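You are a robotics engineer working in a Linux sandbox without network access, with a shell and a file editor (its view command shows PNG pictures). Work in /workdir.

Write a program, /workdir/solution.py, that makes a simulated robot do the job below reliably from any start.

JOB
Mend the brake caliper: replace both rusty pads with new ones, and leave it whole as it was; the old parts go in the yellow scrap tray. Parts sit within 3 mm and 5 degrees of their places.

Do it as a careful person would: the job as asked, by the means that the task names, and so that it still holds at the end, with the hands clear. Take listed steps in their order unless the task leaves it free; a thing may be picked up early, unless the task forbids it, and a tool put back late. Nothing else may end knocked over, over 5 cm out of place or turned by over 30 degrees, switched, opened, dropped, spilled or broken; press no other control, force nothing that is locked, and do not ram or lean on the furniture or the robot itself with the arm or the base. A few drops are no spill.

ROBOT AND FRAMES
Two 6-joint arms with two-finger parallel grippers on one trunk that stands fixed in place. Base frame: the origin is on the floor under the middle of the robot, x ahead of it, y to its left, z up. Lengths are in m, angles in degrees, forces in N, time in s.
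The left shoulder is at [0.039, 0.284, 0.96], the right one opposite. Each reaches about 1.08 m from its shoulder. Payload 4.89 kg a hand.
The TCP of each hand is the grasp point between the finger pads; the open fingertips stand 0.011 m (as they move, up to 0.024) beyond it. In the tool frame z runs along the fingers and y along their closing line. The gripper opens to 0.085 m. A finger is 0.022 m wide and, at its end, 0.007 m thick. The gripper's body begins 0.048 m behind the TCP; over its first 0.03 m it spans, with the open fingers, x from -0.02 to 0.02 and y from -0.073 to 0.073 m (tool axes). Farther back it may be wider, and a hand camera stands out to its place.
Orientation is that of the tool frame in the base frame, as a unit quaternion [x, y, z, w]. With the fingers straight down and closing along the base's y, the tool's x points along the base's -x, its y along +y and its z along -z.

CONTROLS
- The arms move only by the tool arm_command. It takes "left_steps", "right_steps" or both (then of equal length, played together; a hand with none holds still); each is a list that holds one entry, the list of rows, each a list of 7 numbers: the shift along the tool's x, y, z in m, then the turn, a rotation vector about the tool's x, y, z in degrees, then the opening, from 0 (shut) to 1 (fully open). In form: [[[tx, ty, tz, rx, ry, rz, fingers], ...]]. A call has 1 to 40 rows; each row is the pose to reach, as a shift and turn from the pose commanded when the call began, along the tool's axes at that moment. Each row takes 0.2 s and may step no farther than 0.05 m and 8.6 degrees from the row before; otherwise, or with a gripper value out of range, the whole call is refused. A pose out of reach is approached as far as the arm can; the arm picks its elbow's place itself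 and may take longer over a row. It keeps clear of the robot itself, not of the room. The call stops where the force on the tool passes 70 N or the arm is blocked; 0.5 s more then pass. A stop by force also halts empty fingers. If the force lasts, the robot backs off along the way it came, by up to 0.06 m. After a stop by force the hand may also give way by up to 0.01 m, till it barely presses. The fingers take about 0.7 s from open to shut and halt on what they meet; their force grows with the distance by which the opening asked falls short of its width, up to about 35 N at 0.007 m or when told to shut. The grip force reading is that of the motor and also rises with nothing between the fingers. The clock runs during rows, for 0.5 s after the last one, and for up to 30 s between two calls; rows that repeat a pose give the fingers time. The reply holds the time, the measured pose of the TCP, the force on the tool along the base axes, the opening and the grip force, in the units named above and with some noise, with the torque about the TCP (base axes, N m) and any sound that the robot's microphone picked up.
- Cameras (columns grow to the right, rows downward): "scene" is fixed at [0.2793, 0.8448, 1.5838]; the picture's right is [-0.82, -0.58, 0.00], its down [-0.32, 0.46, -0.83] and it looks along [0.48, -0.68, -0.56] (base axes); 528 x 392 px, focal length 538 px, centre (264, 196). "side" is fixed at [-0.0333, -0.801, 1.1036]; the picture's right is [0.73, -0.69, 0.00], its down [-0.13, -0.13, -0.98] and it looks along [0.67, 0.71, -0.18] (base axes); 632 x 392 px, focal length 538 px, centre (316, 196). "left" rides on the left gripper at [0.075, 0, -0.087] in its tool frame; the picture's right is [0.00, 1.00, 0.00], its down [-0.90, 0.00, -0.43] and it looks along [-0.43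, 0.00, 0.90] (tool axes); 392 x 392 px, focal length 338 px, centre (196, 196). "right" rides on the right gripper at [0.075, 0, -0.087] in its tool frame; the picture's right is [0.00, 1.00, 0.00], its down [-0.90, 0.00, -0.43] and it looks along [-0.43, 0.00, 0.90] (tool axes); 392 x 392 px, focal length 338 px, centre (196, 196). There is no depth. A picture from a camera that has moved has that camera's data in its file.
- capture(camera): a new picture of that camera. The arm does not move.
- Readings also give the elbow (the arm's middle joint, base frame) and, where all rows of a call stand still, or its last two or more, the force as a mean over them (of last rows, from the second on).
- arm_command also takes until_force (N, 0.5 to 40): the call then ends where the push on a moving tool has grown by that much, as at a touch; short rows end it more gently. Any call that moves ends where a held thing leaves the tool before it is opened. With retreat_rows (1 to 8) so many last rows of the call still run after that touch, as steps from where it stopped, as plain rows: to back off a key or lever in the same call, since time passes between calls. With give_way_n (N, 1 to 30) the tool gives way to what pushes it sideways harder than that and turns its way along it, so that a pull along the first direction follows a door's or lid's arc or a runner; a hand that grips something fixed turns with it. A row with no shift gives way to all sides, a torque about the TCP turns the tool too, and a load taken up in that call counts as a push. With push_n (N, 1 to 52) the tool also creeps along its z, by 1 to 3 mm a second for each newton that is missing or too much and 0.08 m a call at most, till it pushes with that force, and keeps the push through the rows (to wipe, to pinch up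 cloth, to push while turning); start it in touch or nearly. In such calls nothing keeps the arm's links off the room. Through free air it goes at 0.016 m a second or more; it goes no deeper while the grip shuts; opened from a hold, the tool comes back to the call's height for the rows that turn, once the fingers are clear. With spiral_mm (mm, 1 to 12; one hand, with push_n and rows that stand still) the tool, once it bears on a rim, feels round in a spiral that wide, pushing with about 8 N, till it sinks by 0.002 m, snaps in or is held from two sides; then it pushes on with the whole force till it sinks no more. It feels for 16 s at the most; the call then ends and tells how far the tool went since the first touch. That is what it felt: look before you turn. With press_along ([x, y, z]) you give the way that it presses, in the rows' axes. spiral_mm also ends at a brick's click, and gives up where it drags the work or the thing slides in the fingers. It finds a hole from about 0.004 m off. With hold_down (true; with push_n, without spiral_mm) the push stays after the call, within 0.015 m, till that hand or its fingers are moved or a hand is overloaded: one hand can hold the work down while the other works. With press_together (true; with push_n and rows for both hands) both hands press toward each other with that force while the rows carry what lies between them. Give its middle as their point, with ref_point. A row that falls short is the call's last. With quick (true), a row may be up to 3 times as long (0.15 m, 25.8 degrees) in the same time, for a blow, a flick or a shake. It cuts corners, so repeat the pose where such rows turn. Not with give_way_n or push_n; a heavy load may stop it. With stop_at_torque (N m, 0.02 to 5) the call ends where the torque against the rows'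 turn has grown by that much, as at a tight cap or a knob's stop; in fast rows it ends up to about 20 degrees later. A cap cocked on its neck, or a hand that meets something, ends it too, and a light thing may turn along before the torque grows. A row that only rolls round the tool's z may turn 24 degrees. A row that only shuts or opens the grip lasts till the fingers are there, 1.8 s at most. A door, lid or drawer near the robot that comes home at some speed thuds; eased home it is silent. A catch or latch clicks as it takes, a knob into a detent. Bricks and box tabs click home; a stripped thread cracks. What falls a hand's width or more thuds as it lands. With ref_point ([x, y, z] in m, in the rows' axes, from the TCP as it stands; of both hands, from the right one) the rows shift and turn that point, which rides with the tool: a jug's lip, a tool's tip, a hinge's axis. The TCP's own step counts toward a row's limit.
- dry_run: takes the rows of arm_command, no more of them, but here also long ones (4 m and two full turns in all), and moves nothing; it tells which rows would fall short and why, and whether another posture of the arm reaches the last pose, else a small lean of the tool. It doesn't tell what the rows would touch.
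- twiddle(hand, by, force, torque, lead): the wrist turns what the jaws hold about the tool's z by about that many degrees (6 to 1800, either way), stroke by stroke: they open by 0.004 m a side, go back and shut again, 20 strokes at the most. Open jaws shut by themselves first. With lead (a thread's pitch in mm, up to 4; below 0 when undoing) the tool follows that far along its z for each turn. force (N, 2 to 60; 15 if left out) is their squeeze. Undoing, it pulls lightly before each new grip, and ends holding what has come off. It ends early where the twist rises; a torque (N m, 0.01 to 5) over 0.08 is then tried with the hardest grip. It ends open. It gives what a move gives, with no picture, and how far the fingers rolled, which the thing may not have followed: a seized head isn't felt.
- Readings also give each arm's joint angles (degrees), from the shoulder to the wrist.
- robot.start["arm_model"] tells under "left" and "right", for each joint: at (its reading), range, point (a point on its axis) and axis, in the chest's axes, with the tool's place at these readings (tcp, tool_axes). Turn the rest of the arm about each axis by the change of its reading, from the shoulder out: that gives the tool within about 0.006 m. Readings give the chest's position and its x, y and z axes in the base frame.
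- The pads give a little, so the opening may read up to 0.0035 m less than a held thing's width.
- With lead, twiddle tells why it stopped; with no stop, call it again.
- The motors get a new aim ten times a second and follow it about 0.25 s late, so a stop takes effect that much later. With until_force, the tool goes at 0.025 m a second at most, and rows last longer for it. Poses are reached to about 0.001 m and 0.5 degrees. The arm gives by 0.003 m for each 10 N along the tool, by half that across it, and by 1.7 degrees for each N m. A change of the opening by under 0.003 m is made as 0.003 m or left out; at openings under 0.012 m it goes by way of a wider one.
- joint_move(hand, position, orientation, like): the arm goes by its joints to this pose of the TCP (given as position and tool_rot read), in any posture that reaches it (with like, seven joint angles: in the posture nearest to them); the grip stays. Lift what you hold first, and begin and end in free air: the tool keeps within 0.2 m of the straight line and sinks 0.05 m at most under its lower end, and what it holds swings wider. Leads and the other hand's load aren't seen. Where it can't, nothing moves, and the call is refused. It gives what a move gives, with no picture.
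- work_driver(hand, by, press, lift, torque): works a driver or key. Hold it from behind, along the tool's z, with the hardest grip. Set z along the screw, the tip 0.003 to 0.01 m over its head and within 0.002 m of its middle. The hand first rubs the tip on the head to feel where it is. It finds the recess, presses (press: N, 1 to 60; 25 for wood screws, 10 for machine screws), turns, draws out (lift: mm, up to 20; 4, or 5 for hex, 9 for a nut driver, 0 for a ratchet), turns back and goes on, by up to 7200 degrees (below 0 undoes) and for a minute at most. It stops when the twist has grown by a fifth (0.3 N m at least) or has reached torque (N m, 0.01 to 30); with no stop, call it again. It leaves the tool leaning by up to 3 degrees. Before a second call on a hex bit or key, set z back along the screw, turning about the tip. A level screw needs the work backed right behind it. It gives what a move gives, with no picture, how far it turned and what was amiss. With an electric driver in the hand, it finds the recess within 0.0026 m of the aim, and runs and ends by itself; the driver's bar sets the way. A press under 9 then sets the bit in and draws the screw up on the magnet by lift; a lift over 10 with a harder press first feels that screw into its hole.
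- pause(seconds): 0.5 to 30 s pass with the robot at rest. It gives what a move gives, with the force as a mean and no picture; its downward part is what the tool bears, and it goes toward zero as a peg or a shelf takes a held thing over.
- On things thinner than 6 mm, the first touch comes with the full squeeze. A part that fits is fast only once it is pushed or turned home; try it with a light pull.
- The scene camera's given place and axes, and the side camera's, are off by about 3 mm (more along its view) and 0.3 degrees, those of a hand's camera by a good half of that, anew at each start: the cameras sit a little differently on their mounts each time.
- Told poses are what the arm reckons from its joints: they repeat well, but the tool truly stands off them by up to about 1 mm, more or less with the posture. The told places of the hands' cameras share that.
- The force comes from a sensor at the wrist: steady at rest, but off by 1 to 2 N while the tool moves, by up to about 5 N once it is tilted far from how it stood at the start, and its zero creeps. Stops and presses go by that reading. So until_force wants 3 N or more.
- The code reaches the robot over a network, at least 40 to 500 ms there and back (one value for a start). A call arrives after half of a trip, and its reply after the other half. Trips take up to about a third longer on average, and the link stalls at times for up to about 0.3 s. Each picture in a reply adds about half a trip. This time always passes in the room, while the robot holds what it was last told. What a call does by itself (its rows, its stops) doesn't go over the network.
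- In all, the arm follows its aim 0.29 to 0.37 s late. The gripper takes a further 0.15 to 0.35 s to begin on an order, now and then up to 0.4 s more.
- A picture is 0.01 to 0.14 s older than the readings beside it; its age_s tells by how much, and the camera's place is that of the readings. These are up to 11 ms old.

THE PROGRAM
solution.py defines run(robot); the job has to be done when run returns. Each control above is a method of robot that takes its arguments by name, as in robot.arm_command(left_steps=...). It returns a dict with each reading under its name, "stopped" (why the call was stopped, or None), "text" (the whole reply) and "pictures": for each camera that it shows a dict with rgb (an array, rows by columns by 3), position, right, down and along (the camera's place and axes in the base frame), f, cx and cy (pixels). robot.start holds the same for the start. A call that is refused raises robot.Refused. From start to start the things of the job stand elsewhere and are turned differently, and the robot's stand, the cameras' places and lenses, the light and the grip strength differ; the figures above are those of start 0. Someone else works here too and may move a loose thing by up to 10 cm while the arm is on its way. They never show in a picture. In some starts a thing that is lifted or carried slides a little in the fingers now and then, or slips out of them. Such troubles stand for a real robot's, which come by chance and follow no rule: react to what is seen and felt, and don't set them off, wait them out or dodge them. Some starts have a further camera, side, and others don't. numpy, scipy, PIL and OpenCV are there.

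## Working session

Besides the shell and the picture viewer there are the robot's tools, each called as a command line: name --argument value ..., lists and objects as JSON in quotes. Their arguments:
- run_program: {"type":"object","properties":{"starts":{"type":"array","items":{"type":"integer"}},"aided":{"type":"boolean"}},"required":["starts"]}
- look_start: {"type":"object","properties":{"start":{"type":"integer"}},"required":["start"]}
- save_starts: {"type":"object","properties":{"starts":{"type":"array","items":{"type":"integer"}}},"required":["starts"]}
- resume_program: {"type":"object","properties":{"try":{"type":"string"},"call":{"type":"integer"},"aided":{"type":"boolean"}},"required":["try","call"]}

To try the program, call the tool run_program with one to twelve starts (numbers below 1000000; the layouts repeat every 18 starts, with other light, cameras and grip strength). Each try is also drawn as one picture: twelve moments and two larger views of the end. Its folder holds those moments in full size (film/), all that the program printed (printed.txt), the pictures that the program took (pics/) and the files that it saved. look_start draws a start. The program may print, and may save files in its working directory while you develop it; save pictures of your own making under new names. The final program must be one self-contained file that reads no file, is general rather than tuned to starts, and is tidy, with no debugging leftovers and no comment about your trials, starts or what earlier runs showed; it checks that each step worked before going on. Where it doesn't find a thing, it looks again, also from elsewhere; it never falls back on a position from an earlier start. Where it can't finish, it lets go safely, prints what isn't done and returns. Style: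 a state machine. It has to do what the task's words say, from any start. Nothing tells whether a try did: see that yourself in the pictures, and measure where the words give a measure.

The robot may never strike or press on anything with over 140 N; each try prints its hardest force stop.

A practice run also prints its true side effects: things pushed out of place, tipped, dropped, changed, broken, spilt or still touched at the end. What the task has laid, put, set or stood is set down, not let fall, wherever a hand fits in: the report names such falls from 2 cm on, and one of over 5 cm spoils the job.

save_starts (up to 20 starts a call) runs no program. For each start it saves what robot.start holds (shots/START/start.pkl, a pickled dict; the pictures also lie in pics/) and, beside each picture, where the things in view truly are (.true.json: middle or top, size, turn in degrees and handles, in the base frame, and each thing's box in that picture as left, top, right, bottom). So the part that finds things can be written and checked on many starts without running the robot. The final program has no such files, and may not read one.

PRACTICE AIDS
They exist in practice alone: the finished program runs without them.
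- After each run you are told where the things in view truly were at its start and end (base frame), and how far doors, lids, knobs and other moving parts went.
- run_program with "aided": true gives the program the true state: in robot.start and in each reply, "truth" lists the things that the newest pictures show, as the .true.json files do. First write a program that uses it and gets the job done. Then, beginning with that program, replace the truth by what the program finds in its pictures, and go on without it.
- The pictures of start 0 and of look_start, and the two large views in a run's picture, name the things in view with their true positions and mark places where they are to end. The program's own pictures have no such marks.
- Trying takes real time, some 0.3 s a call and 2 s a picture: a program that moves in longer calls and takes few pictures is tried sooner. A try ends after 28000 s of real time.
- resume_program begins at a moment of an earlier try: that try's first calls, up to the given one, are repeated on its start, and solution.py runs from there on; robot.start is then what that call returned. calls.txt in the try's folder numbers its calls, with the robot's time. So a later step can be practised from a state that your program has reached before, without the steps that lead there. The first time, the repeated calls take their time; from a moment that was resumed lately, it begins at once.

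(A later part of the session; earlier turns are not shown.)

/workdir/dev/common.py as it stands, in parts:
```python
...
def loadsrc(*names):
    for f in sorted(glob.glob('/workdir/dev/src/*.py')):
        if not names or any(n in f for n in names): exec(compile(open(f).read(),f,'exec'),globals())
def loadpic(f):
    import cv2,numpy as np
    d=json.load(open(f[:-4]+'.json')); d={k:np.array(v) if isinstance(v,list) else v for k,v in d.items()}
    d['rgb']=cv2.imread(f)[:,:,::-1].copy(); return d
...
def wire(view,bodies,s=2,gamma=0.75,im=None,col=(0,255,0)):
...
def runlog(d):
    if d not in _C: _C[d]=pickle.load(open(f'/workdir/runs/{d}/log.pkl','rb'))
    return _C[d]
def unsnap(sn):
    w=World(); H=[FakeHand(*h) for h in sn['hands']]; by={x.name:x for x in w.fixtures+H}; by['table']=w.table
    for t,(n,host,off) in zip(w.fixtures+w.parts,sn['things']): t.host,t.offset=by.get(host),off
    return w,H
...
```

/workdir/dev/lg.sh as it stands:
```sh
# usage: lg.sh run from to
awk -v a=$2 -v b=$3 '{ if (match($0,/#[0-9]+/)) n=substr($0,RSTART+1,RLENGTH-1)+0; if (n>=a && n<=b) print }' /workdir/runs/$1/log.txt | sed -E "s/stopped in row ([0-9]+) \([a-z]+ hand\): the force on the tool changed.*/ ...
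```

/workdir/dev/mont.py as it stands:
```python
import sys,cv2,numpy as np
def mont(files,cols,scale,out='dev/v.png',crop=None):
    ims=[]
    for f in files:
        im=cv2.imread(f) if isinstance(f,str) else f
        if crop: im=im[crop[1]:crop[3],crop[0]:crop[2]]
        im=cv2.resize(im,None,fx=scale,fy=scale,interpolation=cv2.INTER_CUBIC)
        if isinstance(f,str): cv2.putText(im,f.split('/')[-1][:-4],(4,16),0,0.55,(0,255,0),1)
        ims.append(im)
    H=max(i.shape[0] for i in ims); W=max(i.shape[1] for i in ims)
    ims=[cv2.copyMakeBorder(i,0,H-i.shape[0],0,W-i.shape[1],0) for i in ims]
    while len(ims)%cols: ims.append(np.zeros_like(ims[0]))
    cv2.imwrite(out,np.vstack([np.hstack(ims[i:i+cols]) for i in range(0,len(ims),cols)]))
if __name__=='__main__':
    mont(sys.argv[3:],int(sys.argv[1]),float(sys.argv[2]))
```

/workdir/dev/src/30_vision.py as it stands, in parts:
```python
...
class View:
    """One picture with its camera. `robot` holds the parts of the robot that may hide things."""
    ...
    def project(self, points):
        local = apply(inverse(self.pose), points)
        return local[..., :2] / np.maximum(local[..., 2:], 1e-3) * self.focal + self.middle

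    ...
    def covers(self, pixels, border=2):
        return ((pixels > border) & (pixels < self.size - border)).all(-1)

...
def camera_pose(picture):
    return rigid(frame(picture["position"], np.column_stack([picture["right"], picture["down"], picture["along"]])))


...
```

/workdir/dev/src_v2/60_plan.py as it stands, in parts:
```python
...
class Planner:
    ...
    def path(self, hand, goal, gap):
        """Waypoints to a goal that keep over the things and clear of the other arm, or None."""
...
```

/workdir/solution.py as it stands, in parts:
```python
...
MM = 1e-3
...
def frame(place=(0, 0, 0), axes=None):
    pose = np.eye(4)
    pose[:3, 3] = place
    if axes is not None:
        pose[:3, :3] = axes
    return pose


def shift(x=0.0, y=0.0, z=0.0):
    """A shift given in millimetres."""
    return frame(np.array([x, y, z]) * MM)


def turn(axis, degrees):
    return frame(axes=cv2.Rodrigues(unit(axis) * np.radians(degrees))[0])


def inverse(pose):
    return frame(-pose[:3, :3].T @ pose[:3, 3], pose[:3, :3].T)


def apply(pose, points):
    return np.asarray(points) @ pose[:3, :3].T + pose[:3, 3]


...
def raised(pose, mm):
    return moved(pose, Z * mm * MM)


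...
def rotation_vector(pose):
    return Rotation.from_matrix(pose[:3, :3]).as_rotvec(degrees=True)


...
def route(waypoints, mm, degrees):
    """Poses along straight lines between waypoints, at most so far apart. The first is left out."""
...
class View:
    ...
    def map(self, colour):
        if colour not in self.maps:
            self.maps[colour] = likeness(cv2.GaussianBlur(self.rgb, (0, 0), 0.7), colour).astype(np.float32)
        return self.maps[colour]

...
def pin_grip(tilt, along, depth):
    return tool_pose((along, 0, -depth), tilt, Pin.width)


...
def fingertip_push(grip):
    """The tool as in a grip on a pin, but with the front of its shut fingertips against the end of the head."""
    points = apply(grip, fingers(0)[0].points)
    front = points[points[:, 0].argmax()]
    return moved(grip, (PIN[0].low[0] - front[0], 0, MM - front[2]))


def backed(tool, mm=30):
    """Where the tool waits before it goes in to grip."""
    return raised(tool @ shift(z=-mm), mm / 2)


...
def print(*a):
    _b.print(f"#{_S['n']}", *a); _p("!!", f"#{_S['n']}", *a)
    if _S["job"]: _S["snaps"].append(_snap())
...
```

run_program --starts '[200,201,202,203,204,205,206,207,211,213]' --aided true

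```text
start 200: the simulator could not run this start; take another

start 201: the program ran to its end; ended at 541 s after 179 calls; force stops 0; side effects: none; picture: runs/013_start201/film.png
truly, at the start (base frame, m): red caliper middle [0.871, -0.116, 0.784], turned -94.0 degrees; new blue pad middle [0.842, 0.14, 0.787], turned -90.0 degrees; new blue pad middle [0.778, 0.14, 0.787], turned 90.0 degrees; pad pin middle [0.866, -0.09, 0.82], turned -94.0 degrees; pad pin middle [0.862, -0.142, 0.82], turned -94.0 degrees; rusty pad middle [0.894, -0.118, 0.807], turned -94.0 degrees; rusty pad middle [0.849, -0.115, 0.807], turned 86.0 degrees; scrap top [0.703, -0.08, 0.744], turned -90.0 degrees; yellow scrap tray middle [0.703, -0.08, 0.754], turned -90.0 degrees
truly, at the end (base frame, m): red caliper middle [0.871, -0.116, 0.784], turned -94.0 degrees; new blue pad middle [0.842, 0.14, 0.787], turned -90.0 degrees; new blue pad middle [0.778, 0.14, 0.787], turned 90.0 degrees; pad pin middle [0.866, -0.09, 0.82], turned -94.0 degrees; pad pin middle [0.859, -0.595, 0.745], turned -114.0 degrees; rusty pad middle [0.894, -0.118, 0.807], turned -94.0 degrees; rusty pad middle [0.849, -0.115, 0.807], turned 86.0 degrees; scrap top [0.69, -0.093, 0.744], turned -99.0 degrees
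#30 (let fall)
#33 set_aside: the pin slipped out of the fingers
#52 gather_pin: the fingers missed the pin
#69 gather_pin: the fingers missed the pin
#88 gather_pin: the fingers missed the pin
#98 gather_pin: no hand can take the pin to its place
#108 gather_pin: no hand can take the pin to its place
#118 gather_pin: no hand can take the pin to its place
#128 gather_pin: no hand can take the pin to its place
#138 gather_pin: no hand can take the pin to its place
#148 gather_pin: no hand can take the pin to its place
#158 gather_pin: no hand can take the pin to its place
#168 gather_pin: no hand can take the pin to its place
#178 gather_pin: no hand can take the pin to its place
#179 Not done: 2 rusty pad(s) not in the tray, 2 new pad(s) not fitted, 1 pin(s) not home.

start 202: the program ran to its end; ended at 695 s after 247 calls; force stops 0; side effects: none; picture: runs/013_start202/film.png
truly, at the start (base frame, m): red caliper middle [0.874, 0.115, 0.784], turned -17.0 degrees; new blue pad middle [0.66, 0.042, 0.787], turned 0.0 degrees; new blue pad middle [0.66, -0.022, 0.787], turned 180.0 degrees; pad pin middle [0.847, 0.116, 0.82], turned -17.0 degrees; pad pin middle [0.897, 0.101, 0.82], turned -17.0 degrees; rusty pad middle [0.881, 0.137, 0.807], turned -17.0 degrees; rusty pad middle [0.867, 0.094, 0.807], turned 163.0 degrees; scrap top [0.88, -0.097, 0.744], turned 0.0 degrees; brake pad leaflet middle [0.831, 0.365, 0.873], turned 5.0 degrees
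truly, at the end (base frame, m): red caliper middle [0.875, 0.115, 0.784], turned -17.0 degrees; new blue pad middle [0.66, 0.042, 0.787], turned 0.0 degrees; new blue pad middle [0.66, -0.022, 0.787], turned 180.0 degrees; pad pin middle [0.848, 0.115, 0.82], turned -17.0 degrees; pad pin middle [0.727, 0.159, 0.745], turned 21.0 degrees; rusty pad middle [0.881, 0.136, 0.807], turned -17.0 degrees; rusty pad middle [0.868, 0.093, 0.807], turned 163.0 degrees; scrap top [0.887, -0.09, 0.744], turned -3.0 degrees
#26 draw_pin: the pin slipped out of the fingers
#47 gather_pin: the fingers missed the pin
#73 draw_pin: the pin slipped out of the fingers
#102 draw_pin: the pin slipped out of the fingers
#131 draw_pin: the pin slipped out of the fingers
#164 (let fall)
#167 set_aside: the pin slipped out of the fingers
#186 gather_pin: the fingers missed the pin
#196 gather_pin: no hand can take the pin to its place
#206 gather_pin: no hand can take the pin to its place
#216 gather_pin: no hand can take the pin to its place
#226 gather_pin: no hand can take the pin to its place
#236 gather_pin: no hand can take the pin to its place
#246 gather_pin: no hand can take the pin to its place
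#247 Not done: 2 rusty pad(s) not in the tray, 2 new pad(s) not fitted, 1 pin(s) not home.

start 203: the program ran to its end; ended at 477 s after 172 calls; force stops 0; side effects: none; picture: runs/013_start203/film.png
truly, at the start (base frame, m): red caliper middle [0.901, -0.158, 0.784], turned -120.0 degrees; new blue pad middle [0.842, 0.09, 0.787], turned -90.0 degrees; new blue pad middle [0.778, 0.09, 0.787], turned 90.0 degrees; pad pin middle [0.907, -0.132, 0.82], turned -120.0 degrees; pad pin middle [0.881, -0.177, 0.82], turned -120.0 degrees; rusty pad middle [0.92, -0.17, 0.807], turned -120.0 degrees; rusty pad middle [0.881, -0.147, 0.807], turned 60.0 degrees; scrap top [0.703, -0.13, 0.744], turned -90.0 degrees; yellow scrap tray middle [0.703, -0.13, 0.754], turned -90.0 degrees
truly, at the end (base frame, m): red caliper middle [0.901, -0.158, 0.784], turned -120.0 degrees; new blue pad middle [0.842, 0.09, 0.787], turned -90.0 degrees; new blue pad middle [0.778, 0.09, 0.787], turned 90.0 degrees; pad pin middle [0.907, -0.132, 0.82], turned -120.0 degrees; pad pin middle [0.683, -0.338, 0.745], turned 35.0 degrees; rusty pad middle [0.92, -0.17, 0.807], turned -120.0 degrees; rusty pad middle [0.881, -0.147, 0.807], turned 60.0 degrees; scrap top [0.703, -0.132, 0.744], turned -90.0 degrees
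#31 (let fall)
#34 set_aside: the pin slipped out of the fingers
#53 gather_pin: the fingers missed the pin
#71 gather_pin: the fingers missed the pin
#81 gather_pin: no hand can take the pin to its place
#91 gather_pin: no hand can take the pin to its place
#101 gather_pin: no hand can take the pin to its place
#111 gather_pin: no hand can take the pin to its place
#121 gather_pin: no hand can take the pin to its place
#131 gather_pin: no hand can take the pin to its place
#141 gather_pin: no hand can take the pin to its place
#151 gather_pin: no hand can take the pin to its place
#161 gather_pin: no hand can take the pin to its place
#171 gather_pin: no hand can take the pin to its place
#172 Not done: 2 rusty pad(s) not in the tray, 2 new pad(s) not fitted, 1 pin(s) not home.

start 204: the simulator could not run this start; take another

start 205: the program ran to its end; ended at 972 s after 327 calls; force stops 0; side effects: none; picture: runs/013_start205/film.png
truly, at the start (base frame, m): red caliper middle [0.896, -0.087, 0.784], turned -61.0 degrees; new blue pad middle [0.842, 0.14, 0.787], turned -90.0 degrees; new blue pad middle [0.778, 0.14, 0.787], turned 90.0 degrees; pad pin middle [0.877, -0.068, 0.82], turned -61.0 degrees; pad pin middle [0.902, -0.114, 0.82], turned -61.0 degrees; rusty pad middle [0.916, -0.076, 0.807], turned -61.0 degrees; rusty pad middle [0.877, -0.098, 0.807], turned 119.0 degrees; scrap top [0.703, -0.08, 0.744], turned -90.0 degrees; yellow scrap tray middle [0.703, -0.08, 0.754], turned -90.0 degrees
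truly, at the end (base frame, m): red caliper middle [0.897, -0.087, 0.784], turned -62.0 degrees; new blue pad middle [0.913, -0.078, 0.807], turned -62.0 degrees; new blue pad middle [0.879, -0.096, 0.807], turned 118.0 degrees; pad pin middle [0.821, -0.27, 0.761], turned -90.0 degrees; pad pin middle [0.71, -0.323, 0.747], turned -96.0 degrees; rusty pad middle [0.7, -0.018, 0.748], turned -150.0 degrees; rusty pad middle [0.746, -0.093, 0.748], turned 27.0 degrees; scrap top [0.725, -0.056, 0.744], turned -69.0 degrees
#79 scrap_pad: the rusty pad slipped out of the fingers
#102 (let fall)
#105 scrap_pad: the rusty pad slipped out of the fingers
#127 (let fall)
#130 fit_pad: the new pad slipped out of the fingers
#147 fit_pad: the new pad slipped out of the fingers
#179 (let fall)
#182 thread_pin: the pin slipped out of the fingers
#200 thread_pin: the fingers missed the pin
#217 thread_pin: the fingers missed the pin
#236 thread_pin: the fingers missed the pin
#254 thread_pin: the fingers missed the pin
#272 thread_pin: the fingers missed the pin
#290 thread_pin: the fingers missed the pin
#308 thread_pin: the fingers missed the pin
#326 thread_pin: the fingers missed the pin
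#327 Not done: 0 rusty pad(s) not in the tray, 0 new pad(s) not fitted, 2 pin(s) not home.

start 206: the program ran to its end; ended at 821 s after 259 calls; force stops 0; side effects: none; picture: runs/013_start206/film.png
truly, at the start (base frame, m): red caliper middle [0.895, -0.107, 0.784], turned -103.0 degrees; new blue pad middle [0.842, 0.09, 0.787], turned -90.0 degrees; new blue pad middle [0.778, 0.09, 0.787], turned 90.0 degrees; pad pin middle [0.894, -0.08, 0.82], turned -103.0 degrees; pad pin middle [0.883, -0.13, 0.82], turned -103.0 degrees; rusty pad middle [0.917, -0.112, 0.807], turned -103.0 degrees; rusty pad middle [0.873, -0.102, 0.807], turned 77.0 degrees; scrap top [0.703, -0.13, 0.744], turned -90.0 degrees; yellow scrap tray middle [0.703, -0.13, 0.754], turned -90.0 degrees
truly, at the end (base frame, m): red caliper middle [0.896, -0.107, 0.784], turned -103.0 degrees; new blue pad middle [0.914, -0.111, 0.807], turned -103.0 degrees; new blue pad middle [0.877, -0.103, 0.807], turned 77.0 degrees; pad pin middle [0.895, -0.08, 0.82], turned 77.0 degrees; pad pin middle [0.883, -0.13, 0.82], turned -103.0 degrees; rusty pad middle [0.699, -0.209, 0.748], turned 76.0 degrees; rusty pad middle [0.704, -0.071, 0.748], turned 0.0 degrees; scrap top [0.703, -0.13, 0.744], turned -90.0 degrees
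#80 (let fall)
#83 scrap_pad: the rusty pad slipped out of the fingers
#130 (let fall)
#133 fit_pad: the new pad slipped out of the fingers
#151 (let fall)
#154 thread_pin: the pin slipped out of the fingers
#202 (let fall)
#205 thread_pin: the pin slipped out of the fingers
#259 Both pads are changed.

start 207: the program ran to its end; ended at 576 s after 209 calls; force stops 0; side effects: none; picture: runs/013_start207/film.png
truly, at the start (base frame, m): red caliper middle [0.905, -0.09, 0.784], turned -97.0 degrees; new blue pad middle [0.842, 0.19, 0.787], turned -90.0 degrees; new blue pad middle [0.778, 0.19, 0.787], turned 90.0 degrees; pad pin middle [0.901, -0.063, 0.82], turned -97.0 degrees; pad pin middle [0.895, -0.115, 0.82], turned -97.0 degrees; rusty pad middle [0.927, -0.093, 0.807], turned -97.0 degrees; rusty pad middle [0.883, -0.087, 0.807], turned 83.0 degrees; scrap top [0.703, -0.03, 0.744], turned -90.0 degrees; yellow scrap tray middle [0.703, -0.03, 0.754], turned -90.0 degrees
truly, at the end (base frame, m): red caliper middle [0.905, -0.09, 0.784], turned -97.0 degrees; new blue pad middle [0.925, -0.092, 0.807], turned -97.0 degrees; new blue pad middle [0.886, -0.088, 0.807], turned 83.0 degrees; pad pin middle [0.902, -0.064, 0.82], turned -96.0 degrees; pad pin middle [0.895, -0.115, 0.82], turned -97.0 degrees; rusty pad middle [0.703, 0.017, 0.748], turned -180.0 degrees; rusty pad middle [0.702, -0.088, 0.748], turned -180.0 degrees; scrap top [0.703, -0.03, 0.744], turned -90.0 degrees
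#30 (let fall)
#33 set_aside: the pin slipped out of the fingers
#67 (let fall)
#70 set_aside: the pin slipped out of the fingers
#209 Both pads are changed.

start 211: the program ran to its end; ended at 1352 s after 422 calls; force stops 0; side effects: bp worn1 was dropped, not set down; picture: runs/013_start211/film.png
truly, at the start (base frame, m): red caliper middle [0.873, 0.098, 0.784], turned 27.0 degrees; new blue pad middle [0.66, 0.042, 0.787], turned 0.0 degrees; new blue pad middle [0.66, -0.022, 0.787], turned 180.0 degrees; pad pin middle [0.853, 0.08, 0.82], turned 27.0 degrees; pad pin middle [0.899, 0.104, 0.82], turned 27.0 degrees; rusty pad middle [0.863, 0.118, 0.807], turned 27.0 degrees; rusty pad middle [0.883, 0.078, 0.807], turned -153.0 degrees; scrap top [0.88, -0.097, 0.744], turned 0.0 degrees; brake pad leaflet middle [0.707, 0.35, 0.873], turned 3.0 degrees; yellow scrap tray middle [0.88, -0.097, 0.754], turned 0.0 degrees
truly, at the end (base frame, m): red caliper middle [0.874, 0.098, 0.784], turned 28.0 degrees; new blue pad middle [0.865, 0.115, 0.807], turned 28.0 degrees; new blue pad middle [0.884, 0.081, 0.807], turned -153.0 degrees; pad pin middle [0.901, 0.104, 0.82], turned 27.0 degrees; pad pin middle [0.855, 0.08, 0.82], turned 28.0 degrees; rusty pad middle [0.85, -0.052, 0.751], turned -82.0 degrees; rusty pad middle [0.802, -0.093, 0.748], turned 115.0 degrees; scrap top [0.863, -0.064, 0.744], turned 23.0 degrees; brake pad leaflet middle [0.707, 0.35, 0.873], turned 3.0 degrees
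#58 (let fall)
#61 set_aside: the pin slipped out of the fingers
#80 gather_pin: the fingers missed the pin
#98 gather_pin: the fingers missed the pin
#116 gather_pin: the fingers missed the pin
#162 (let fall)
#165 scrap_pad: the rusty pad slipped out of the fingers
#213 (let fall)
#216 thread_pin: the pin slipped out of the fingers
#235 thread_pin: the fingers missed the pin
#253 thread_pin: the fingers missed the pin
#271 thread_pin: the fingers missed the pin
#289 thread_pin: the fingers missed the pin
#307 thread_pin: the fingers missed the pin
#325 thread_pin: the fingers missed the pin
#422 Both pads are changed.

start 213: the program ran to its end; ended at 1083 s after 381 calls; force stops 0; side effects: none; picture: runs/013_start213/film.png
truly, at the start (base frame, m): red caliper middle [0.901, -0.144, 0.784], turned -61.0 degrees; new blue pad middle [0.842, 0.09, 0.787], turned -90.0 degrees; new blue pad middle [0.778, 0.09, 0.787], turned 90.0 degrees; pad pin middle [0.882, -0.125, 0.82], turned -61.0 degrees; pad pin middle [0.908, -0.171, 0.82], turned -61.0 degrees; rusty pad middle [0.921, -0.133, 0.807], turned -61.0 degrees; rusty pad middle [0.882, -0.155, 0.807], turned 119.0 degrees; scrap top [0.703, -0.13, 0.744], turned -90.0 degrees; yellow scrap tray middle [0.703, -0.13, 0.754], turned -90.0 degrees
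truly, at the end (base frame, m): red caliper middle [0.893, -0.152, 0.784], turned -57.0 degrees; new blue pad middle [0.91, -0.141, 0.807], turned -57.0 degrees; new blue pad middle [0.876, -0.162, 0.807], turned 123.0 degrees; pad pin middle [0.844, -0.15, 0.838], turned -54.0 degrees; pad pin middle [0.902, -0.177, 0.82], turned -57.0 degrees; rusty pad middle [0.702, -0.082, 0.748], turned 0.0 degrees; rusty pad middle [0.703, -0.19, 0.748], turned 180.0 degrees; scrap top [0.703, -0.13, 0.744], turned -90.0 degrees
#79 scrap_pad: the rusty pad slipped out of the fingers
#111 (let fall)
#114 fit_pad: the new pad slipped out of the fingers
#150 (let fall)
#194 (let fall)
#197 thread_pin: the pin slipped out of the fingers
#217 thread_pin: the pin doesn't come up
#236 thread_pin: the pin doesn't come up
#253 thread_pin: the fingers missed the pin
#270 thread_pin: the fingers missed the pin
#289 thread_pin: the pin doesn't come up
#308 thread_pin: the pin doesn't come up
#325 thread_pin: the fingers missed the pin
#344 thread_pin: the pin doesn't come up
#363 thread_pin: the pin doesn't come up
#380 thread_pin: the fingers missed the pin
#381 Not done: 0 rusty pad(s) not in the tray, 0 new pad(s) not fitted, 1 pin(s) not home.
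```

```bash
cd /workdir; for r in 201 202 203 205 206 207 211 213; do echo "== $r"; bash dev/lg.sh 013_start$r 0 999 150 | grep -E "seek|DROP" | head -9; done
```

```text
== 201
 #30 DROP at [768.8 -301.7 886. ]
 #44 seek pin q0.90 c0.45 err [-35.9 -235.3 -74.3] yaw -100.3/-4 tilt 4.4/90 in tray [-49.2 115.4 13.1] [3.8 3.2 -100.3] 10s
 #62 seek pin q1.05 c0.53 err [-31.8 -237.7 -69.9] yaw -101.4/-4 tilt 5.1/90 in None [649.5 39.1 757.4] [4.6 3.7 -101.3] 11s
 #80 seek pin q0.82 c0.41 err [179.5 -89.2 -68.5] yaw 167.8/-4 tilt 2.2/90 in None [751.9 25.9 756.8] [3.3 -0.3 167.8] 9s
 #98 seek pin q0.75 c0.28 err [-147.7 14. 92.5] yaw 173.4/-4 tilt 39.6/90 in None [1071.3 -127.7 767.9] [58.8 -3.4 163.5] 9s
== 202
 #39 seek pin q1.25 c0.63 err [209.4 -71.4 -68.7] yaw -95.1/73 tilt 1.1/90 in None [761.3 -41.7 754.6] [-0.9 -0.9 -95.1] 14s
 #57 seek pin q1.18 c0.56 err [0.3 0.6 0.6] yaw 73.1/73 tilt 0.4/90 in caliper [-66. -26.1 80.1] [-0. 0. -0.] 11s
 #86 seek pin q0.56 err [1.1 0.2 0.5] yaw 73.0/72 tilt 0.5/90 in caliper [-68.5 -26.1 80.1] [-0. 0. -0.] 1s
 #115 seek pin q0.56 err [1.3 0.2 0.1] yaw 73.0/73 tilt 0.5/90 in caliper [-69.2 -26.1 80.1] [-0. 0. 0.] 1s
 #144 seek pin q0.57 err [2. 0.3 0.2] yaw 72.9/72 tilt 0.5/90 in caliper [-78.6 -26. 80. ] [-0. 0. 0.] 2s
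 #164 DROP at [747.4 103.6 886.4]
 #178 seek pin q0.71 c0.36 err [16.6 -269.1 -68.9] yaw -2.8/73 tilt 3.4/90 in None [801.4 -152.1 753. ] [0.1 3.4 -2.8] 13s
 #196 seek pin q0.86 c0.43 err [-95.3 269.5 -61.6] yaw -176.9/73 tilt 6.7/90 in tray [-52.7 -112.4 3.1] [5.5 -5.1 95.1] 13s
== 203
 #31 DROP at [774.3 -347.1 885.8]
 #45 seek pin q0.86 c0.43 err [219.9 -73.7 -82. ] yaw 166.6/-30 tilt 3.2/90 in tray [-46.6 -111.6 10.2] [-0.4 -3.2 -13.3] 9s
 #63 seek pin q0.87 c0.43 err [217.4 -73.2 -87.4] yaw 166.8/-30 tilt 4.5/90 in tray [-46.1 -111.9 8.8] [-0.5 -4.5 -12.8] 11s
 #81 seek pin q0.72 c0.36 err [-159.5 13.3 68.9] yaw 152.3/-30 tilt 31.3/90 in None [1087.8 -242.2 772.1] [41.3 -10.2 147.3] 9s
== 205
 #90 seek rusty pad q0.67 err [-1.6 -1.9 -1.6] yaw -151.3/28 tilt 1.1/0 in caliper [24.3 -0.2 26.2] [1.3 -0.1 180. ] 0s
 #102 DROP at [702.2 8.8 775.7]
 #115 seek rusty pad q0.42 c1.24 err [-1.3 32. -4.2] yaw 3.5/90 tilt 42.8/90 in tray [-5.3 -0.1 -10. ] [-42.7 -44.7 -156.6] 3s
 #127 DROP at [917.6 -74.9 795.9]
 #140 seek new pad q0.64 err [-1.7 -1. -1.4] yaw -151.3/28 tilt 0.6/0 in caliper [24.3 0.1 26.1] [0.4 0. 180. ] 0s
 #157 seek new pad q0.77 err [-0. 0.2 0.6] yaw 0.1/-180 tilt 0.2/0 in pad rack [-38.1 0.6 5.8] [-0.1 -0. 0. ] 0s
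 #179 DROP at [774. -310.3 811.7]
 #192 seek pin q0.88 c0.44 err [-122.5 -181.7 -55.7] yaw -121.3/0 tilt 12.7/90 in tray [-54.5 -54.5 5.5] [-6.5 11.6 58.6] 14s
 #210 seek pin q0.84 c0.42 err [-255.5 -99.8 43.3] yaw -97.4/-6 tilt 7.2/85 in tray [52.1 -71. 14.1] [5.3 -5.9 82.5] 14s
== 206
 #80 DROP at [745.9 -123.4 883.8]
 #94 seek rusty pad q0.16 c1.35 FAILED 3s
 #104 seek rusty pad q0.48 c1.02 err [-10.3 1.4 -2.3] yaw -160.8/166 tilt 67.0/90 in tray [37.8 65.4 -18.8] [-19.8 -64. -1. ] 5s
 #130 DROP at [873.6 -101.9 804.9]
 #143 seek new pad q0.46 c0.96 err [2.2 0.9 -0.9] yaw -13.1/167 tilt 0.2/0 in caliper [-24.1 0.1 26.1] [-0. -0.1 -0.1] 4s
 #151 DROP at [795. -203.2 887. ]
 #164 seek pin q1.10 c0.39 err [-0.4 -2.9 0.1] yaw -10.2/-4 tilt 2.9/87 in table [824.8 -207.7 7.4] [0.3 2.9 -10.2] 14s
 #202 DROP at [794.5 -203.4 887.3]
 #216 seek pin q1.06 c0.41 err [4.1 0.4 0.3] yaw -6.7/167 tilt 2.9/87 in table [813.5 -203.7 7.4] [0.2 2.9 -6.7] 13s
== 207
 #30 DROP at [756.2 -189.3 886.4]
 #44 seek pin q1.13 c0.40 err [-3.4 -0.8 -0.1] yaw -4.5/-3 tilt 2.9/87 in table [769.7 -188.9 7.4] [0.1 2.9 -4.5] 10s
 #67 DROP at [777.7 -259.8 784.8]
 #81 seek pin q0.63 err [0.8 0.7 0.1] yaw -0.2/0 tilt 0.2/90 in pin rest [-34.6 -20.4 21.5] [-0. -0. -0.2] 1s
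== 211
 #58 DROP at [738.1 101.2 885.1]
 #72 seek pin q1.20 c0.60 err [-253.7 17. 13.8] yaw 97.9/-85 tilt 0.4/87 in None [764.2 -148.3 756.6] [0.3 -0.3 97.9] 10s
 #90 seek pin q1.22 c0.61 err [-256.2 11.9 2.5] yaw 97.5/-85 tilt 1.7/87 in None [767.8 -149.9 756.7] [-1.5 1.3 97.5] 10s
 #108 seek pin q1.24 c0.47 err [1.4 -2.1 -4. ] yaw 87.1/-85 tilt 11.1/87 in None [739.8 106.4 749.7] [-8.4 8.8 86.8] 11s
 #126 seek pin q1.27 c0.48 err [0.1 -4.9 -11.9] yaw 78.9/81 tilt 21.4/87 in None [733.7 105.9 750.6] [-14.7 17.9 77.9] 14s
 #162 DROP at [909.9 35.4 853.1]
 #177 seek rusty pad q0.76 c1.09 err [-1.2 -0.4 -1.9] yaw 106.8/-6 tilt 82.7/85 in tray [-24.8 38.1 20.2] [63.6 73.7 -96.8] 4s
 #213 DROP at [832.5 103.7 881.2]
 #227 seek pin q0.88 c0.44 err [70.1 345.4 6.6] yaw -160.3/25 tilt 2.8/87 in None [859.8 -137.2 752.8] [-4. -0.7 -160.3] 14s
== 213
 #90 seek rusty pad q0.72 err [-1.2 -1.3 -0.2] yaw -150.6/29 tilt 0.5/0 in caliper [24.2 -0. 26.3] [-0.5 0.1 -180. ] 0s
 #111 DROP at [772.3 90.4 841.3]
 #124 seek new pad q0.73 err [-3.1 -0.8 3.3] yaw -0.2/179 tilt 0.3/0 in pad rack [37.3 -1.2 5.8] [0.4 -0.3 179.5] 0s
 #150 DROP at [922.4 -131.7 765.5]
 #194 DROP at [812.3 -164. 884.9]
 #208 seek pin q1.26 c0.44 err [-1.9 7.6 7.1] yaw 38.3/34 tilt 16.4/67 in None [811.8 -163.2 860.4] [-5.5 15.8 38. ] 13s
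 #263 seek pin q1.13 c0.47 err [4.8 -18.3 -10.3] yaw 4.4/39 tilt 39.5/67 in None [813.2 -166.2 858.2] [-1.5 39.4 4.3] 12s
 #280 seek pin q1.14 c0.43 err [-0.1 -13.8 -12.4] yaw 11.3/36 tilt 39.5/67 in None [810.1 -165.1 859.7] [-3.9 39.3 10.9] 13s
 #335 seek pin q1.22 c0.55 err [0.8 10.4 4.8] yaw 41.0/35 tilt 16.4/67 in None [807.4 -165.7 855.3] [-5.9 15.7 40.7] 15s
```

```bash
cd /workdir; bash dev/lg.sh 013_start202 0 166 130 | grep -E "uf40|took|see pin|!!"; sed -n 24,28p runs/013_start202/calls.txt | cut -c1-300; for r in runs/01[0-3]*/; do echo -n "$(basename $r) "; grep -E "'until_force': 40" $r/log.txt | head -1 | sed -E 's/.*F(\[[^]]*\]).*gap ([0-9.]+).*/\1 \2/' ; done | awk '{printf "%s | ", $0} END {print ""}' | cut -c1-2500
```

```text
 #22 see pin q0.77 err [1. 1.2 -0.1] yaw 72.9/73 tilt 0.4/90 in caliper [-52.8 -26.1 80. ] [-0. 0. 0.]
 took pin right tip [-2.5 0. -7. ] t30 cam [-0.9 0. -0.5] gap 14.1
 #25 55s r {uf40} F[10.7 17.4 -0.8] gap 14.1 
 #26 56s r {uf40} F[0.2 0.6 -1. ] gap 0.0 stopped in row 3 (right hand): the held thing left the tool; the comma
!! #26 draw_pin: the pin slipped out of the fingers
 #43 see pin q0.00 c0.24 err [176.4 -129. -67.7] yaw -91.3/73 tilt 0.9/90 in None [761.1 -39.7 754.6] [-0.8 -0.7 -91.2]
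!! #47 gather_pin: the fingers missed the pin
 #69 see pin q0.67 err [1.3 0.6 0.2] yaw 72.5/73 tilt 0.5/90 in caliper [-65. -26.2 80.1] [-0. 0. -0.]
 took pin right tip [-2.5 0. -7. ] t30 cam [-0.9 0. -0.5] gap 14.1
 #72 197s r {uf40} F[12.1 18.7 -0.8] gap 13.4 
 #73 199s r {uf40} F[0.1 0.1 -1. ] gap 0.0 stopped in row 4 (right hand): the held thing left the tool; the comma
!! #73 draw_pin: the pin slipped out of the fingers
 #98 see pin q0.62 err [1.3 0.3 0.1] yaw 72.5/73 tilt 0.5/90 in caliper [-68.3 -26.1 80.1] [-0. -0. 0.]
 took pin right tip [-2.5 0. -7. ] t30 cam [-0.9 0. -0.5] gap 13.4
 #101 263s r {uf40} F[11.5 16.9 -1. ] gap 13.4 
 #102 264s r {uf40} F[0.6 0.4 -1. ] gap 0.0 stopped in row 5 (right hand): the held thing left the tool; the comma
!! #102 draw_pin: the pin slipped out of the fingers
 #127 see pin q0.58 err [-0.2 0.7 0.4] yaw 72.8/73 tilt 0.5/90 in caliper [-70.7 -26.1 80.2] [-0. -0. 0.]
 took pin right tip [-2.5 0. -7. ] t30 cam [-0.9 0. -0.5] gap 13.4
 #130 329s r {uf40} F[14.3 19.3 -1.3] gap 13.4 
 #131 331s r {uf40} F[0.3 0.1 -1.1] gap 0.0 stopped in row 7 (right hand): the held thing left the tool; the comma
!! #131 draw_pin: the pin slipped out of the fingers
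 #156 see pin q0.65 err [1.4 0.6 -0.4] yaw 72.8/73 tilt 0.4/90 in caliper [-79.6 -26. 80. ] [0. 0. 0.]
 took pin right tip [-2.5 0. -7. ] t30 cam [-0.9 0. -0.5] gap 13.4
 #159 431s r {uf40} F[5.5 12.4 -1.5] gap 13.4 
 #160 433s r {uf40} F[0. 0.6 -0.8] gap 13.4 
 #161 436s r {uf40} F[-0.1 0. -0.7] gap 13.4 
24 53.0 s arm_command
25 55.2 s arm_command
26 56.4 s arm_command
27 58.5 s arm_command
28 62.6 s arm_command
010_start10 [16.3 -0.3  1.1] 14.0 | 010_start11 [11.5  1.5 -0.2] 14.1 | 010_start12 [16.2 -0.5 -1.5] 14.0 | 010_start13 [-4.2 13.5  0.5] 13.6 | 010_start14 [10.4 -0.4  0.3] 14.1 | 010_start15 [11.5  5.1  1. ] 13.9 | 010_start16 [16.1  1.   0.1] 13.9 | 010_start17 [20.3 -4.4 -2.5] 14.0 | 010_start22 [ 9.  12.7  1. ] 14.0 | 010_start3 [19.   1.  -1.1] 14.1 | 010_start5 [17.5 -6.4 -0.3] 14.1 | 010_start9 [16.1 -1.5 -1.4] 13.9 | 011_start0 [11.1  7.4 -0.1] 14.0 | 011_start22 [ 5.  10.7  1.2] 14.0 | 011_start4 [ 9.9 15.4 -1.4] 13.9 | 011_start6 [ 6.5  8.1 -0.9] 14.1 | 012_start101 [ 9.1  1.2 -2.2] 13.9 | 012_start102 [14.4 -2.  -1.6] 14.0 | 012_start103 [-2.4 11.1  0.3] 14.1 | 012_start104 [11.3 -1.   0.8] 14.1 | 012_start105 [13.7  7.  -0.6] 14.1 | 012_start106 [12.6 -1.4  0.1] 14.0 | 012_start107 [15.2 -2.7 -0.5] 13.9 | 012_start109 [10.2 -1.1  0.1] 14.0 | 012_start110 [17.8  6.2 -0.6] 14.0 | 012_start111 [20.1  0.6  1.1] 13.9 | 012_start117 [17.8  0.6 -3.6] 14.0 | 012_start118 [14.5  0.2 -1.4] 14.0 | 013_start200 [20.9  6.4  1.4] 14.0 | 013_start201 [14.6 -6.6 -1.2] 14.1 | 013_start202 [10.7 17.4 -0.8] 14.1 | 013_start203 [ 8.8 -3.5 -0.1] 14.0 | 013_start204 [12.9  7.8 -1.7] 14.1 | 013_start205 [12.2  4.9  0.4] 14.1 | 013_start206 [12.7 -2.4 -1.3] 14.0 | 013_start207 [11.9 -0.8  0.1] 14.0 | 013_start211 [-8.4 18.4 -3. ] 13.9 | 013_start213 [13.7  6.5 -1.1] 14.0 |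 
```

```bash
cd /workdir; cat > dev/exp_pull.py <<'E'

def run(robot):
    R = dict(robot.start)
    def pose(): return frame(R["right_position"], Rotation.from_quat(R["right_tool_rot"]).as_matrix())
    def go(ways, step, op, settle=0, deg=8, **o):
        start = pose(); P = route([start, *ways], step, deg); P += [P[-1] if P else start] * settle
        for f in range(0, len(P), 40):
            S = [inverse(start) @ p for p in P[f:f + 40]]
            R.update(robot.arm_command(right_steps=[[[*map(float, s[:3, 3]), *map(float, rotation_vector(s)), op / 85] for s in S]], **o))
            if R["stopped"]: print("  stop", R["stopped"][:60]); return
            start = start @ S[-1]
    grip = pin_grip(30, -2.5, 7); seat = pose() @ inverse(grip); push = fingertip_push(grip)
    def out():
        T = [t for t in robot.capture(camera="right")["truth"] if t["name"] == "pad pin"]
        c = min((apply(inverse(seat), t["centre"]) / MM for t in T), key=lambda c: abs(c[1]))
        return 46 - c[0]
    def F(): return (seat[:3, :3].T @ R["right_wrist_force"]).round(1)
    at = lambda d, roll=0, yaw=0, z=0: seat @ shift(-d, 0, z) @ turn(X, roll) @ turn(Z, yaw) @ grip
    styles = dict(
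        base=lambda: go([at(24)], 5, 0, until_force=40),
        slow=lambda: go([at(24)], 0.8, 0),
        fast=lambda: go([at(24)], 25, 0, 1),
        give=lambda: go([at(24)], 3, 0, give_way_n=1.5),
        roll=lambda: go([at(6), at(9, 10), at(15, -10), at(21, 10), at(24)], 3, 0, deg=5),
        base2=lambda: go([at(24)], 5, 0, until_force=40),
        steps=lambda: [go([at(d)], 12, 0, 2) for d in (8, 12, 16, 20, 24)])
    print("grasp", R["right_grasp_force"], F())
    for name, style in styles.items():
        a = out(); style(); f = F(); b = out()
        print(name, round(a, 1), "->", round(b, 1), f, R["right_finger_gap"], R["right_grasp_force"])
        go([], 5, 28, 2); go([raised(pose(), 25)], 10, 28, 1)
        start = seat @ shift(-b - 10) @ push
        go([raised(start, 30)], 12, 0, 2); go([start], 6, 0); go([seat @ shift(7) @ push], 3, 0, 2)
        go([seat @ shift(-10) @ push, backed(at(5))], 10, 0); go([backed(at(0))], 10, 28, 2); go([at(0)], 6, 28, 2); go([], 5, 0, 3)
E
cat dev/src/[1-6]*.py dev/exp_pull.py > solution.py
```

```text
(no output)
```

resume_program --try "013_start202" --call 24 --aided true

```text
start 202: the program ran to its end; ended at 215 s after 88 calls; force stops 0; side effects: bp caliper is still touched; bp pin2 is still touched; picture: runs/014_start202/film.png
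truly, at the start (base frame, m): red caliper middle [0.874, 0.115, 0.784], turned -17.0 degrees; new blue pad middle [0.66, 0.042, 0.787], turned 0.0 degrees; new blue pad middle [0.66, -0.022, 0.787], turned 180.0 degrees; pad pin middle [0.847, 0.116, 0.82], turned -17.0 degrees; pad pin middle [0.897, 0.101, 0.82], turned -17.0 degrees; rusty pad middle [0.881, 0.137, 0.807], turned -17.0 degrees; rusty pad middle [0.867, 0.094, 0.807], turned 163.0 degrees; scrap top [0.88, -0.097, 0.744], turned 0.0 degrees; brake pad leaflet middle [0.831, 0.365, 0.873], turned 5.0 degrees
truly, at the end (base frame, m): red caliper middle [0.875, 0.115, 0.784], turned -17.0 degrees; new blue pad middle [0.66, 0.042, 0.787], turned 0.0 degrees; new blue pad middle [0.66, -0.022, 0.787], turned 180.0 degrees; pad pin middle [0.848, 0.115, 0.82], turned -17.0 degrees; pad pin middle [0.898, 0.1, 0.82], turned -17.0 degrees; rusty pad middle [0.882, 0.136, 0.807], turned -17.0 degrees; rusty pad middle [0.869, 0.093, 0.807], turned 163.0 degrees; scrap top [0.88, -0.097, 0.744], turned 0.0 degrees; yellow scrap tray middle [0.88, -0.097, 0.754], turned 0.0 degrees; brake pad leaflet middle [0.831, 0.365, 0.873], turned 5.0 degrees
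grasp 40.0 [ 1.9  1.7 -0.5]
base 1.6 -> 18.4 [21.8 -2.6 -1. ] 0.0141 40.3
slow 1.6 -> 18.4 [19.5 -2.8 -0.5] 0.0141 39.4
fast 1.6 -> 9.8 [18.5 -4.8 -0.5] 0.0134 40.1
give 1.6 -> 15.9 [22.5  2.2 -0.5] 0.0141 39.9
roll 1.3 -> 5.7 [ 24.1 -11.6  -0.7] 0.0134 39.5
base2 2.3 -> 18.1 [23.1 -7.8 -0.4] 0.0134 39.5
  stop stopped in row 3 (right hand): the held thing left the tool;
steps 2.3 -> 6.4 [ 0.3 -0.2 -0.7] 0.0 32.5
```

```bash
cd /workdir; grep -h "find tray" runs/010_start14/log.txt runs/012_start104/log.txt | head -2; cat >> dev/common.py <<'E'
def strays(runs,name='pin',tname='pad pin',mid=(46,0,0)):
    out=[]
    for r in runs:
        L=runlog(r)
        for e in L['log']:
            if e['tag']!='seek '+name: continue
            w,H=unsnap(e['before']); others=[apply(p.pose,np.array(mid)*MM) for p in w.parts if p.name==name and p.known]
            T=[t for n in range(e['n']-10,e['n']+1) for t in L['truth'].get(n,[]) if t['name']==tname and 'centre' in t and all(np.linalg.norm(t['centre']-o)>0.012 for o in others)]
            out.append((r,e,T[-1] if T else None))
    return out
E
cat > dev/t.py <<'E'
exec(open('/workdir/dev/common.py').read()); loadsrc()
import os
runs=[os.path.basename(os.path.dirname(f)) for f in sorted(glob.glob('runs/013*/log.pkl'))]
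S=strays(runs); last=None; ims=[]
for r,e,t in S:
    key=(r,None if t is None else tuple(np.round(t['centre'],2)))
    if key==last: continue
    last=key; print(r,e['n'],t and (t['centre'],t['yaw'],t.get('tilt'),t['size']))
    if t and abs(t['centre'][2]-0.82)>0.002:
        row=[]
        for v in map(unview,e['views'][:4]):
            p=v.project(np.array(t['centre'])); im=cv2.getRectSubPix(v.rgb[:,:,::-1].astype(np.uint8).copy(),(120,120),tuple(map(float,p)))
            row.append(im if v.covers(p,-20) else im*0)
        ims.append(np.hstack(row))
mont(ims,2,1.6)
E
python3 dev/t.py
```

```text
 #10 find tray q0.58 
 #188 find tray q0.46 
013_start201 44 ([0.859, -0.595, 0.745], -114.0, 87, [0.014, 0.014, 0.112])
013_start202 39 ([0.893, 0.089, 0.82], -17.0, 90, [0.014, 0.014, 0.112])
013_start202 115 ([0.892, 0.085, 0.82], -17.0, 90, [0.014, 0.014, 0.112])
013_start202 178 ([0.727, 0.159, 0.745], 21.0, 87, [0.014, 0.014, 0.112])
013_start203 45 ([0.683, -0.338, 0.745], 35.0, 87, [0.014, 0.014, 0.112])
013_start205 192 ([0.71, -0.323, 0.747], -96.0, 85, [0.014, 0.014, 0.112])
013_start206 164 ([0.871, -0.213, 0.745], -94.0, 87, [0.014, 0.014, 0.112])
013_start206 216 ([0.855, -0.209, 0.745], 77.0, 87, [0.014, 0.014, 0.112])
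013_start207 44 ([0.819, -0.192, 0.745], -93.0, 87, [0.014, 0.014, 0.112])
013_start207 81 ([0.819, -0.261, 0.761], -90.0, 90, [0.014, 0.014, 0.112])
013_start211 72 ([0.74, 0.151, 0.745], -175.0, 87, [0.014, 0.014, 0.112])
013_start211 227 ([0.833, 0.207, 0.745], 127.0, 87, [0.014, 0.014, 0.112])
013_start213 208 ([0.851, -0.142, 0.84], -56.0, 67, [0.014, 0.014, 0.112])
013_start213 335 ([0.846, -0.146, 0.838], -55.0, 67, [0.014, 0.014, 0.112])
```

View /workdir/dev/v.png

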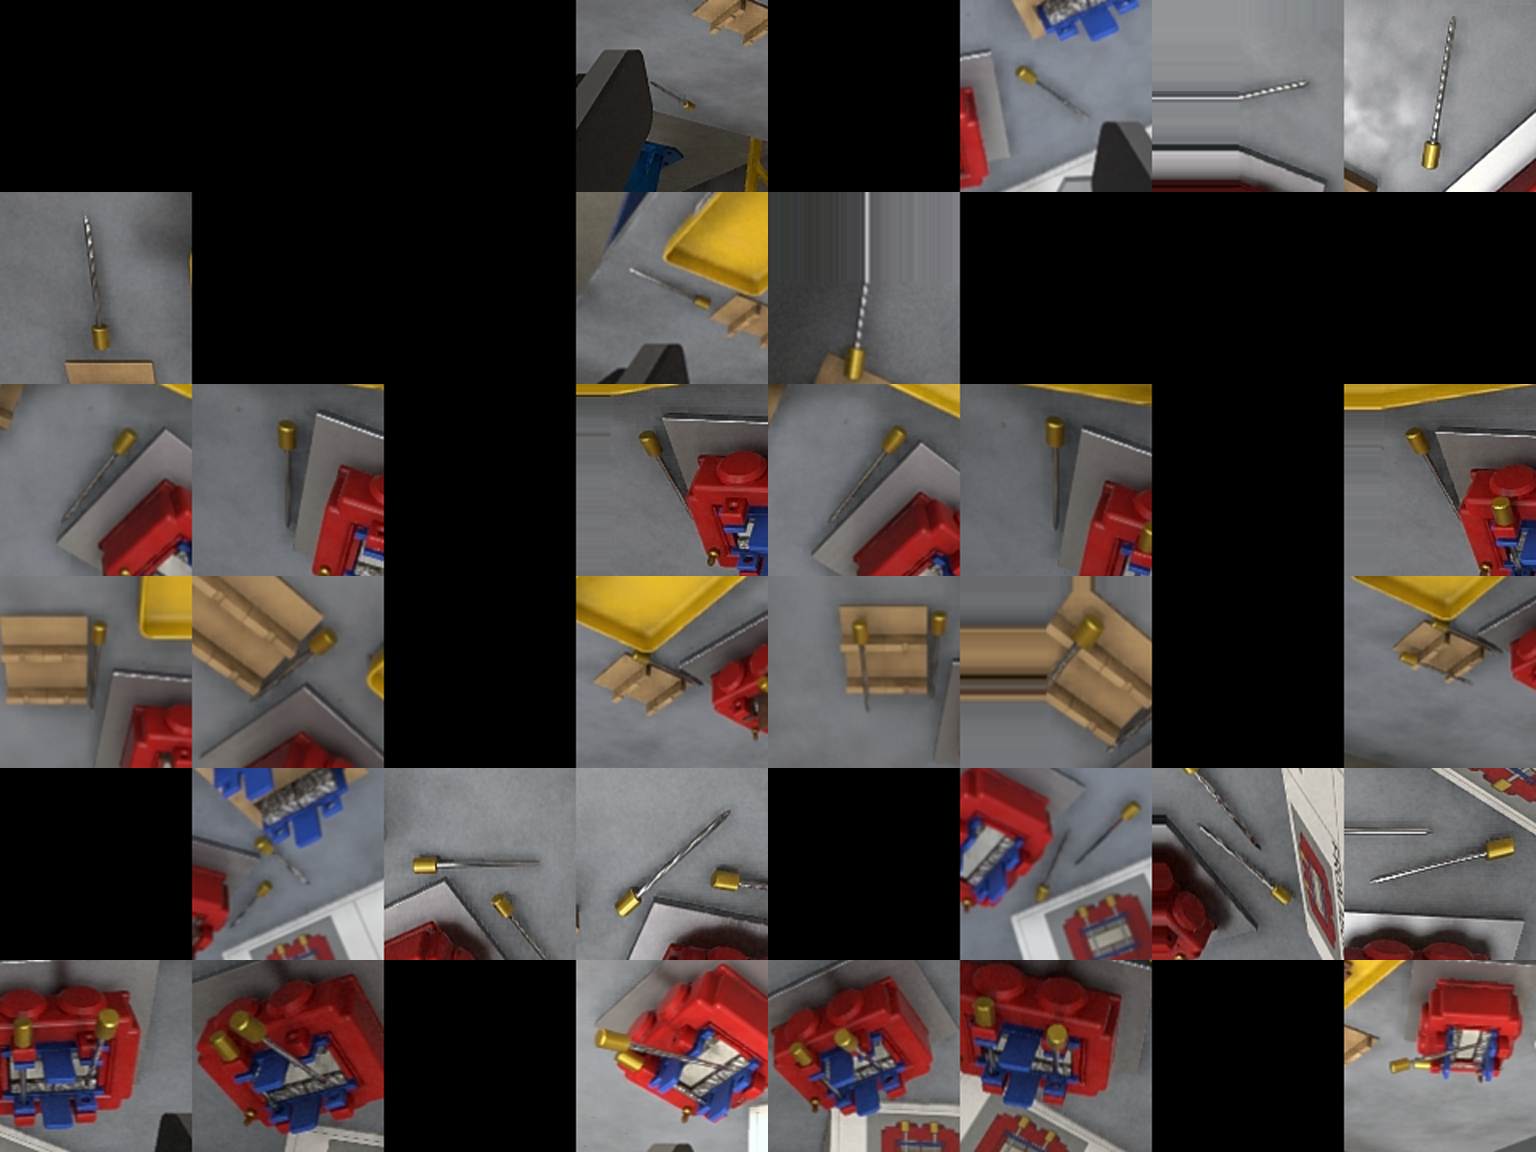

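```bash
cd /workdir; cat > dev/t.py <<'E'
exec(open('/workdir/dev/common.py').read()); loadsrc()
ims=[]
for i in (0,4,3,13):
    f=glob.glob(f'shots/{i}/pics/*scene.png')[0]; p=loadpic(f); v=View(p,camera_pose(p)); im=wire(v,[],s=1.4)
    for x in np.arange(0.5,1.41,0.1):
        for y in np.arange(-0.8,0.81,0.1):
            q=(v.project(np.array([x,y,0.74]))*1.4).astype(int); big=abs(x-1)<.01 or abs(y)<.01
            cv2.circle(im,tuple(map(int,q)),2,(0,0,255) if big else (0,255,0),-1)
    ims.append(im)
mont(ims,2,1)
E
python3 dev/t.py
```

```text
(no output)
```

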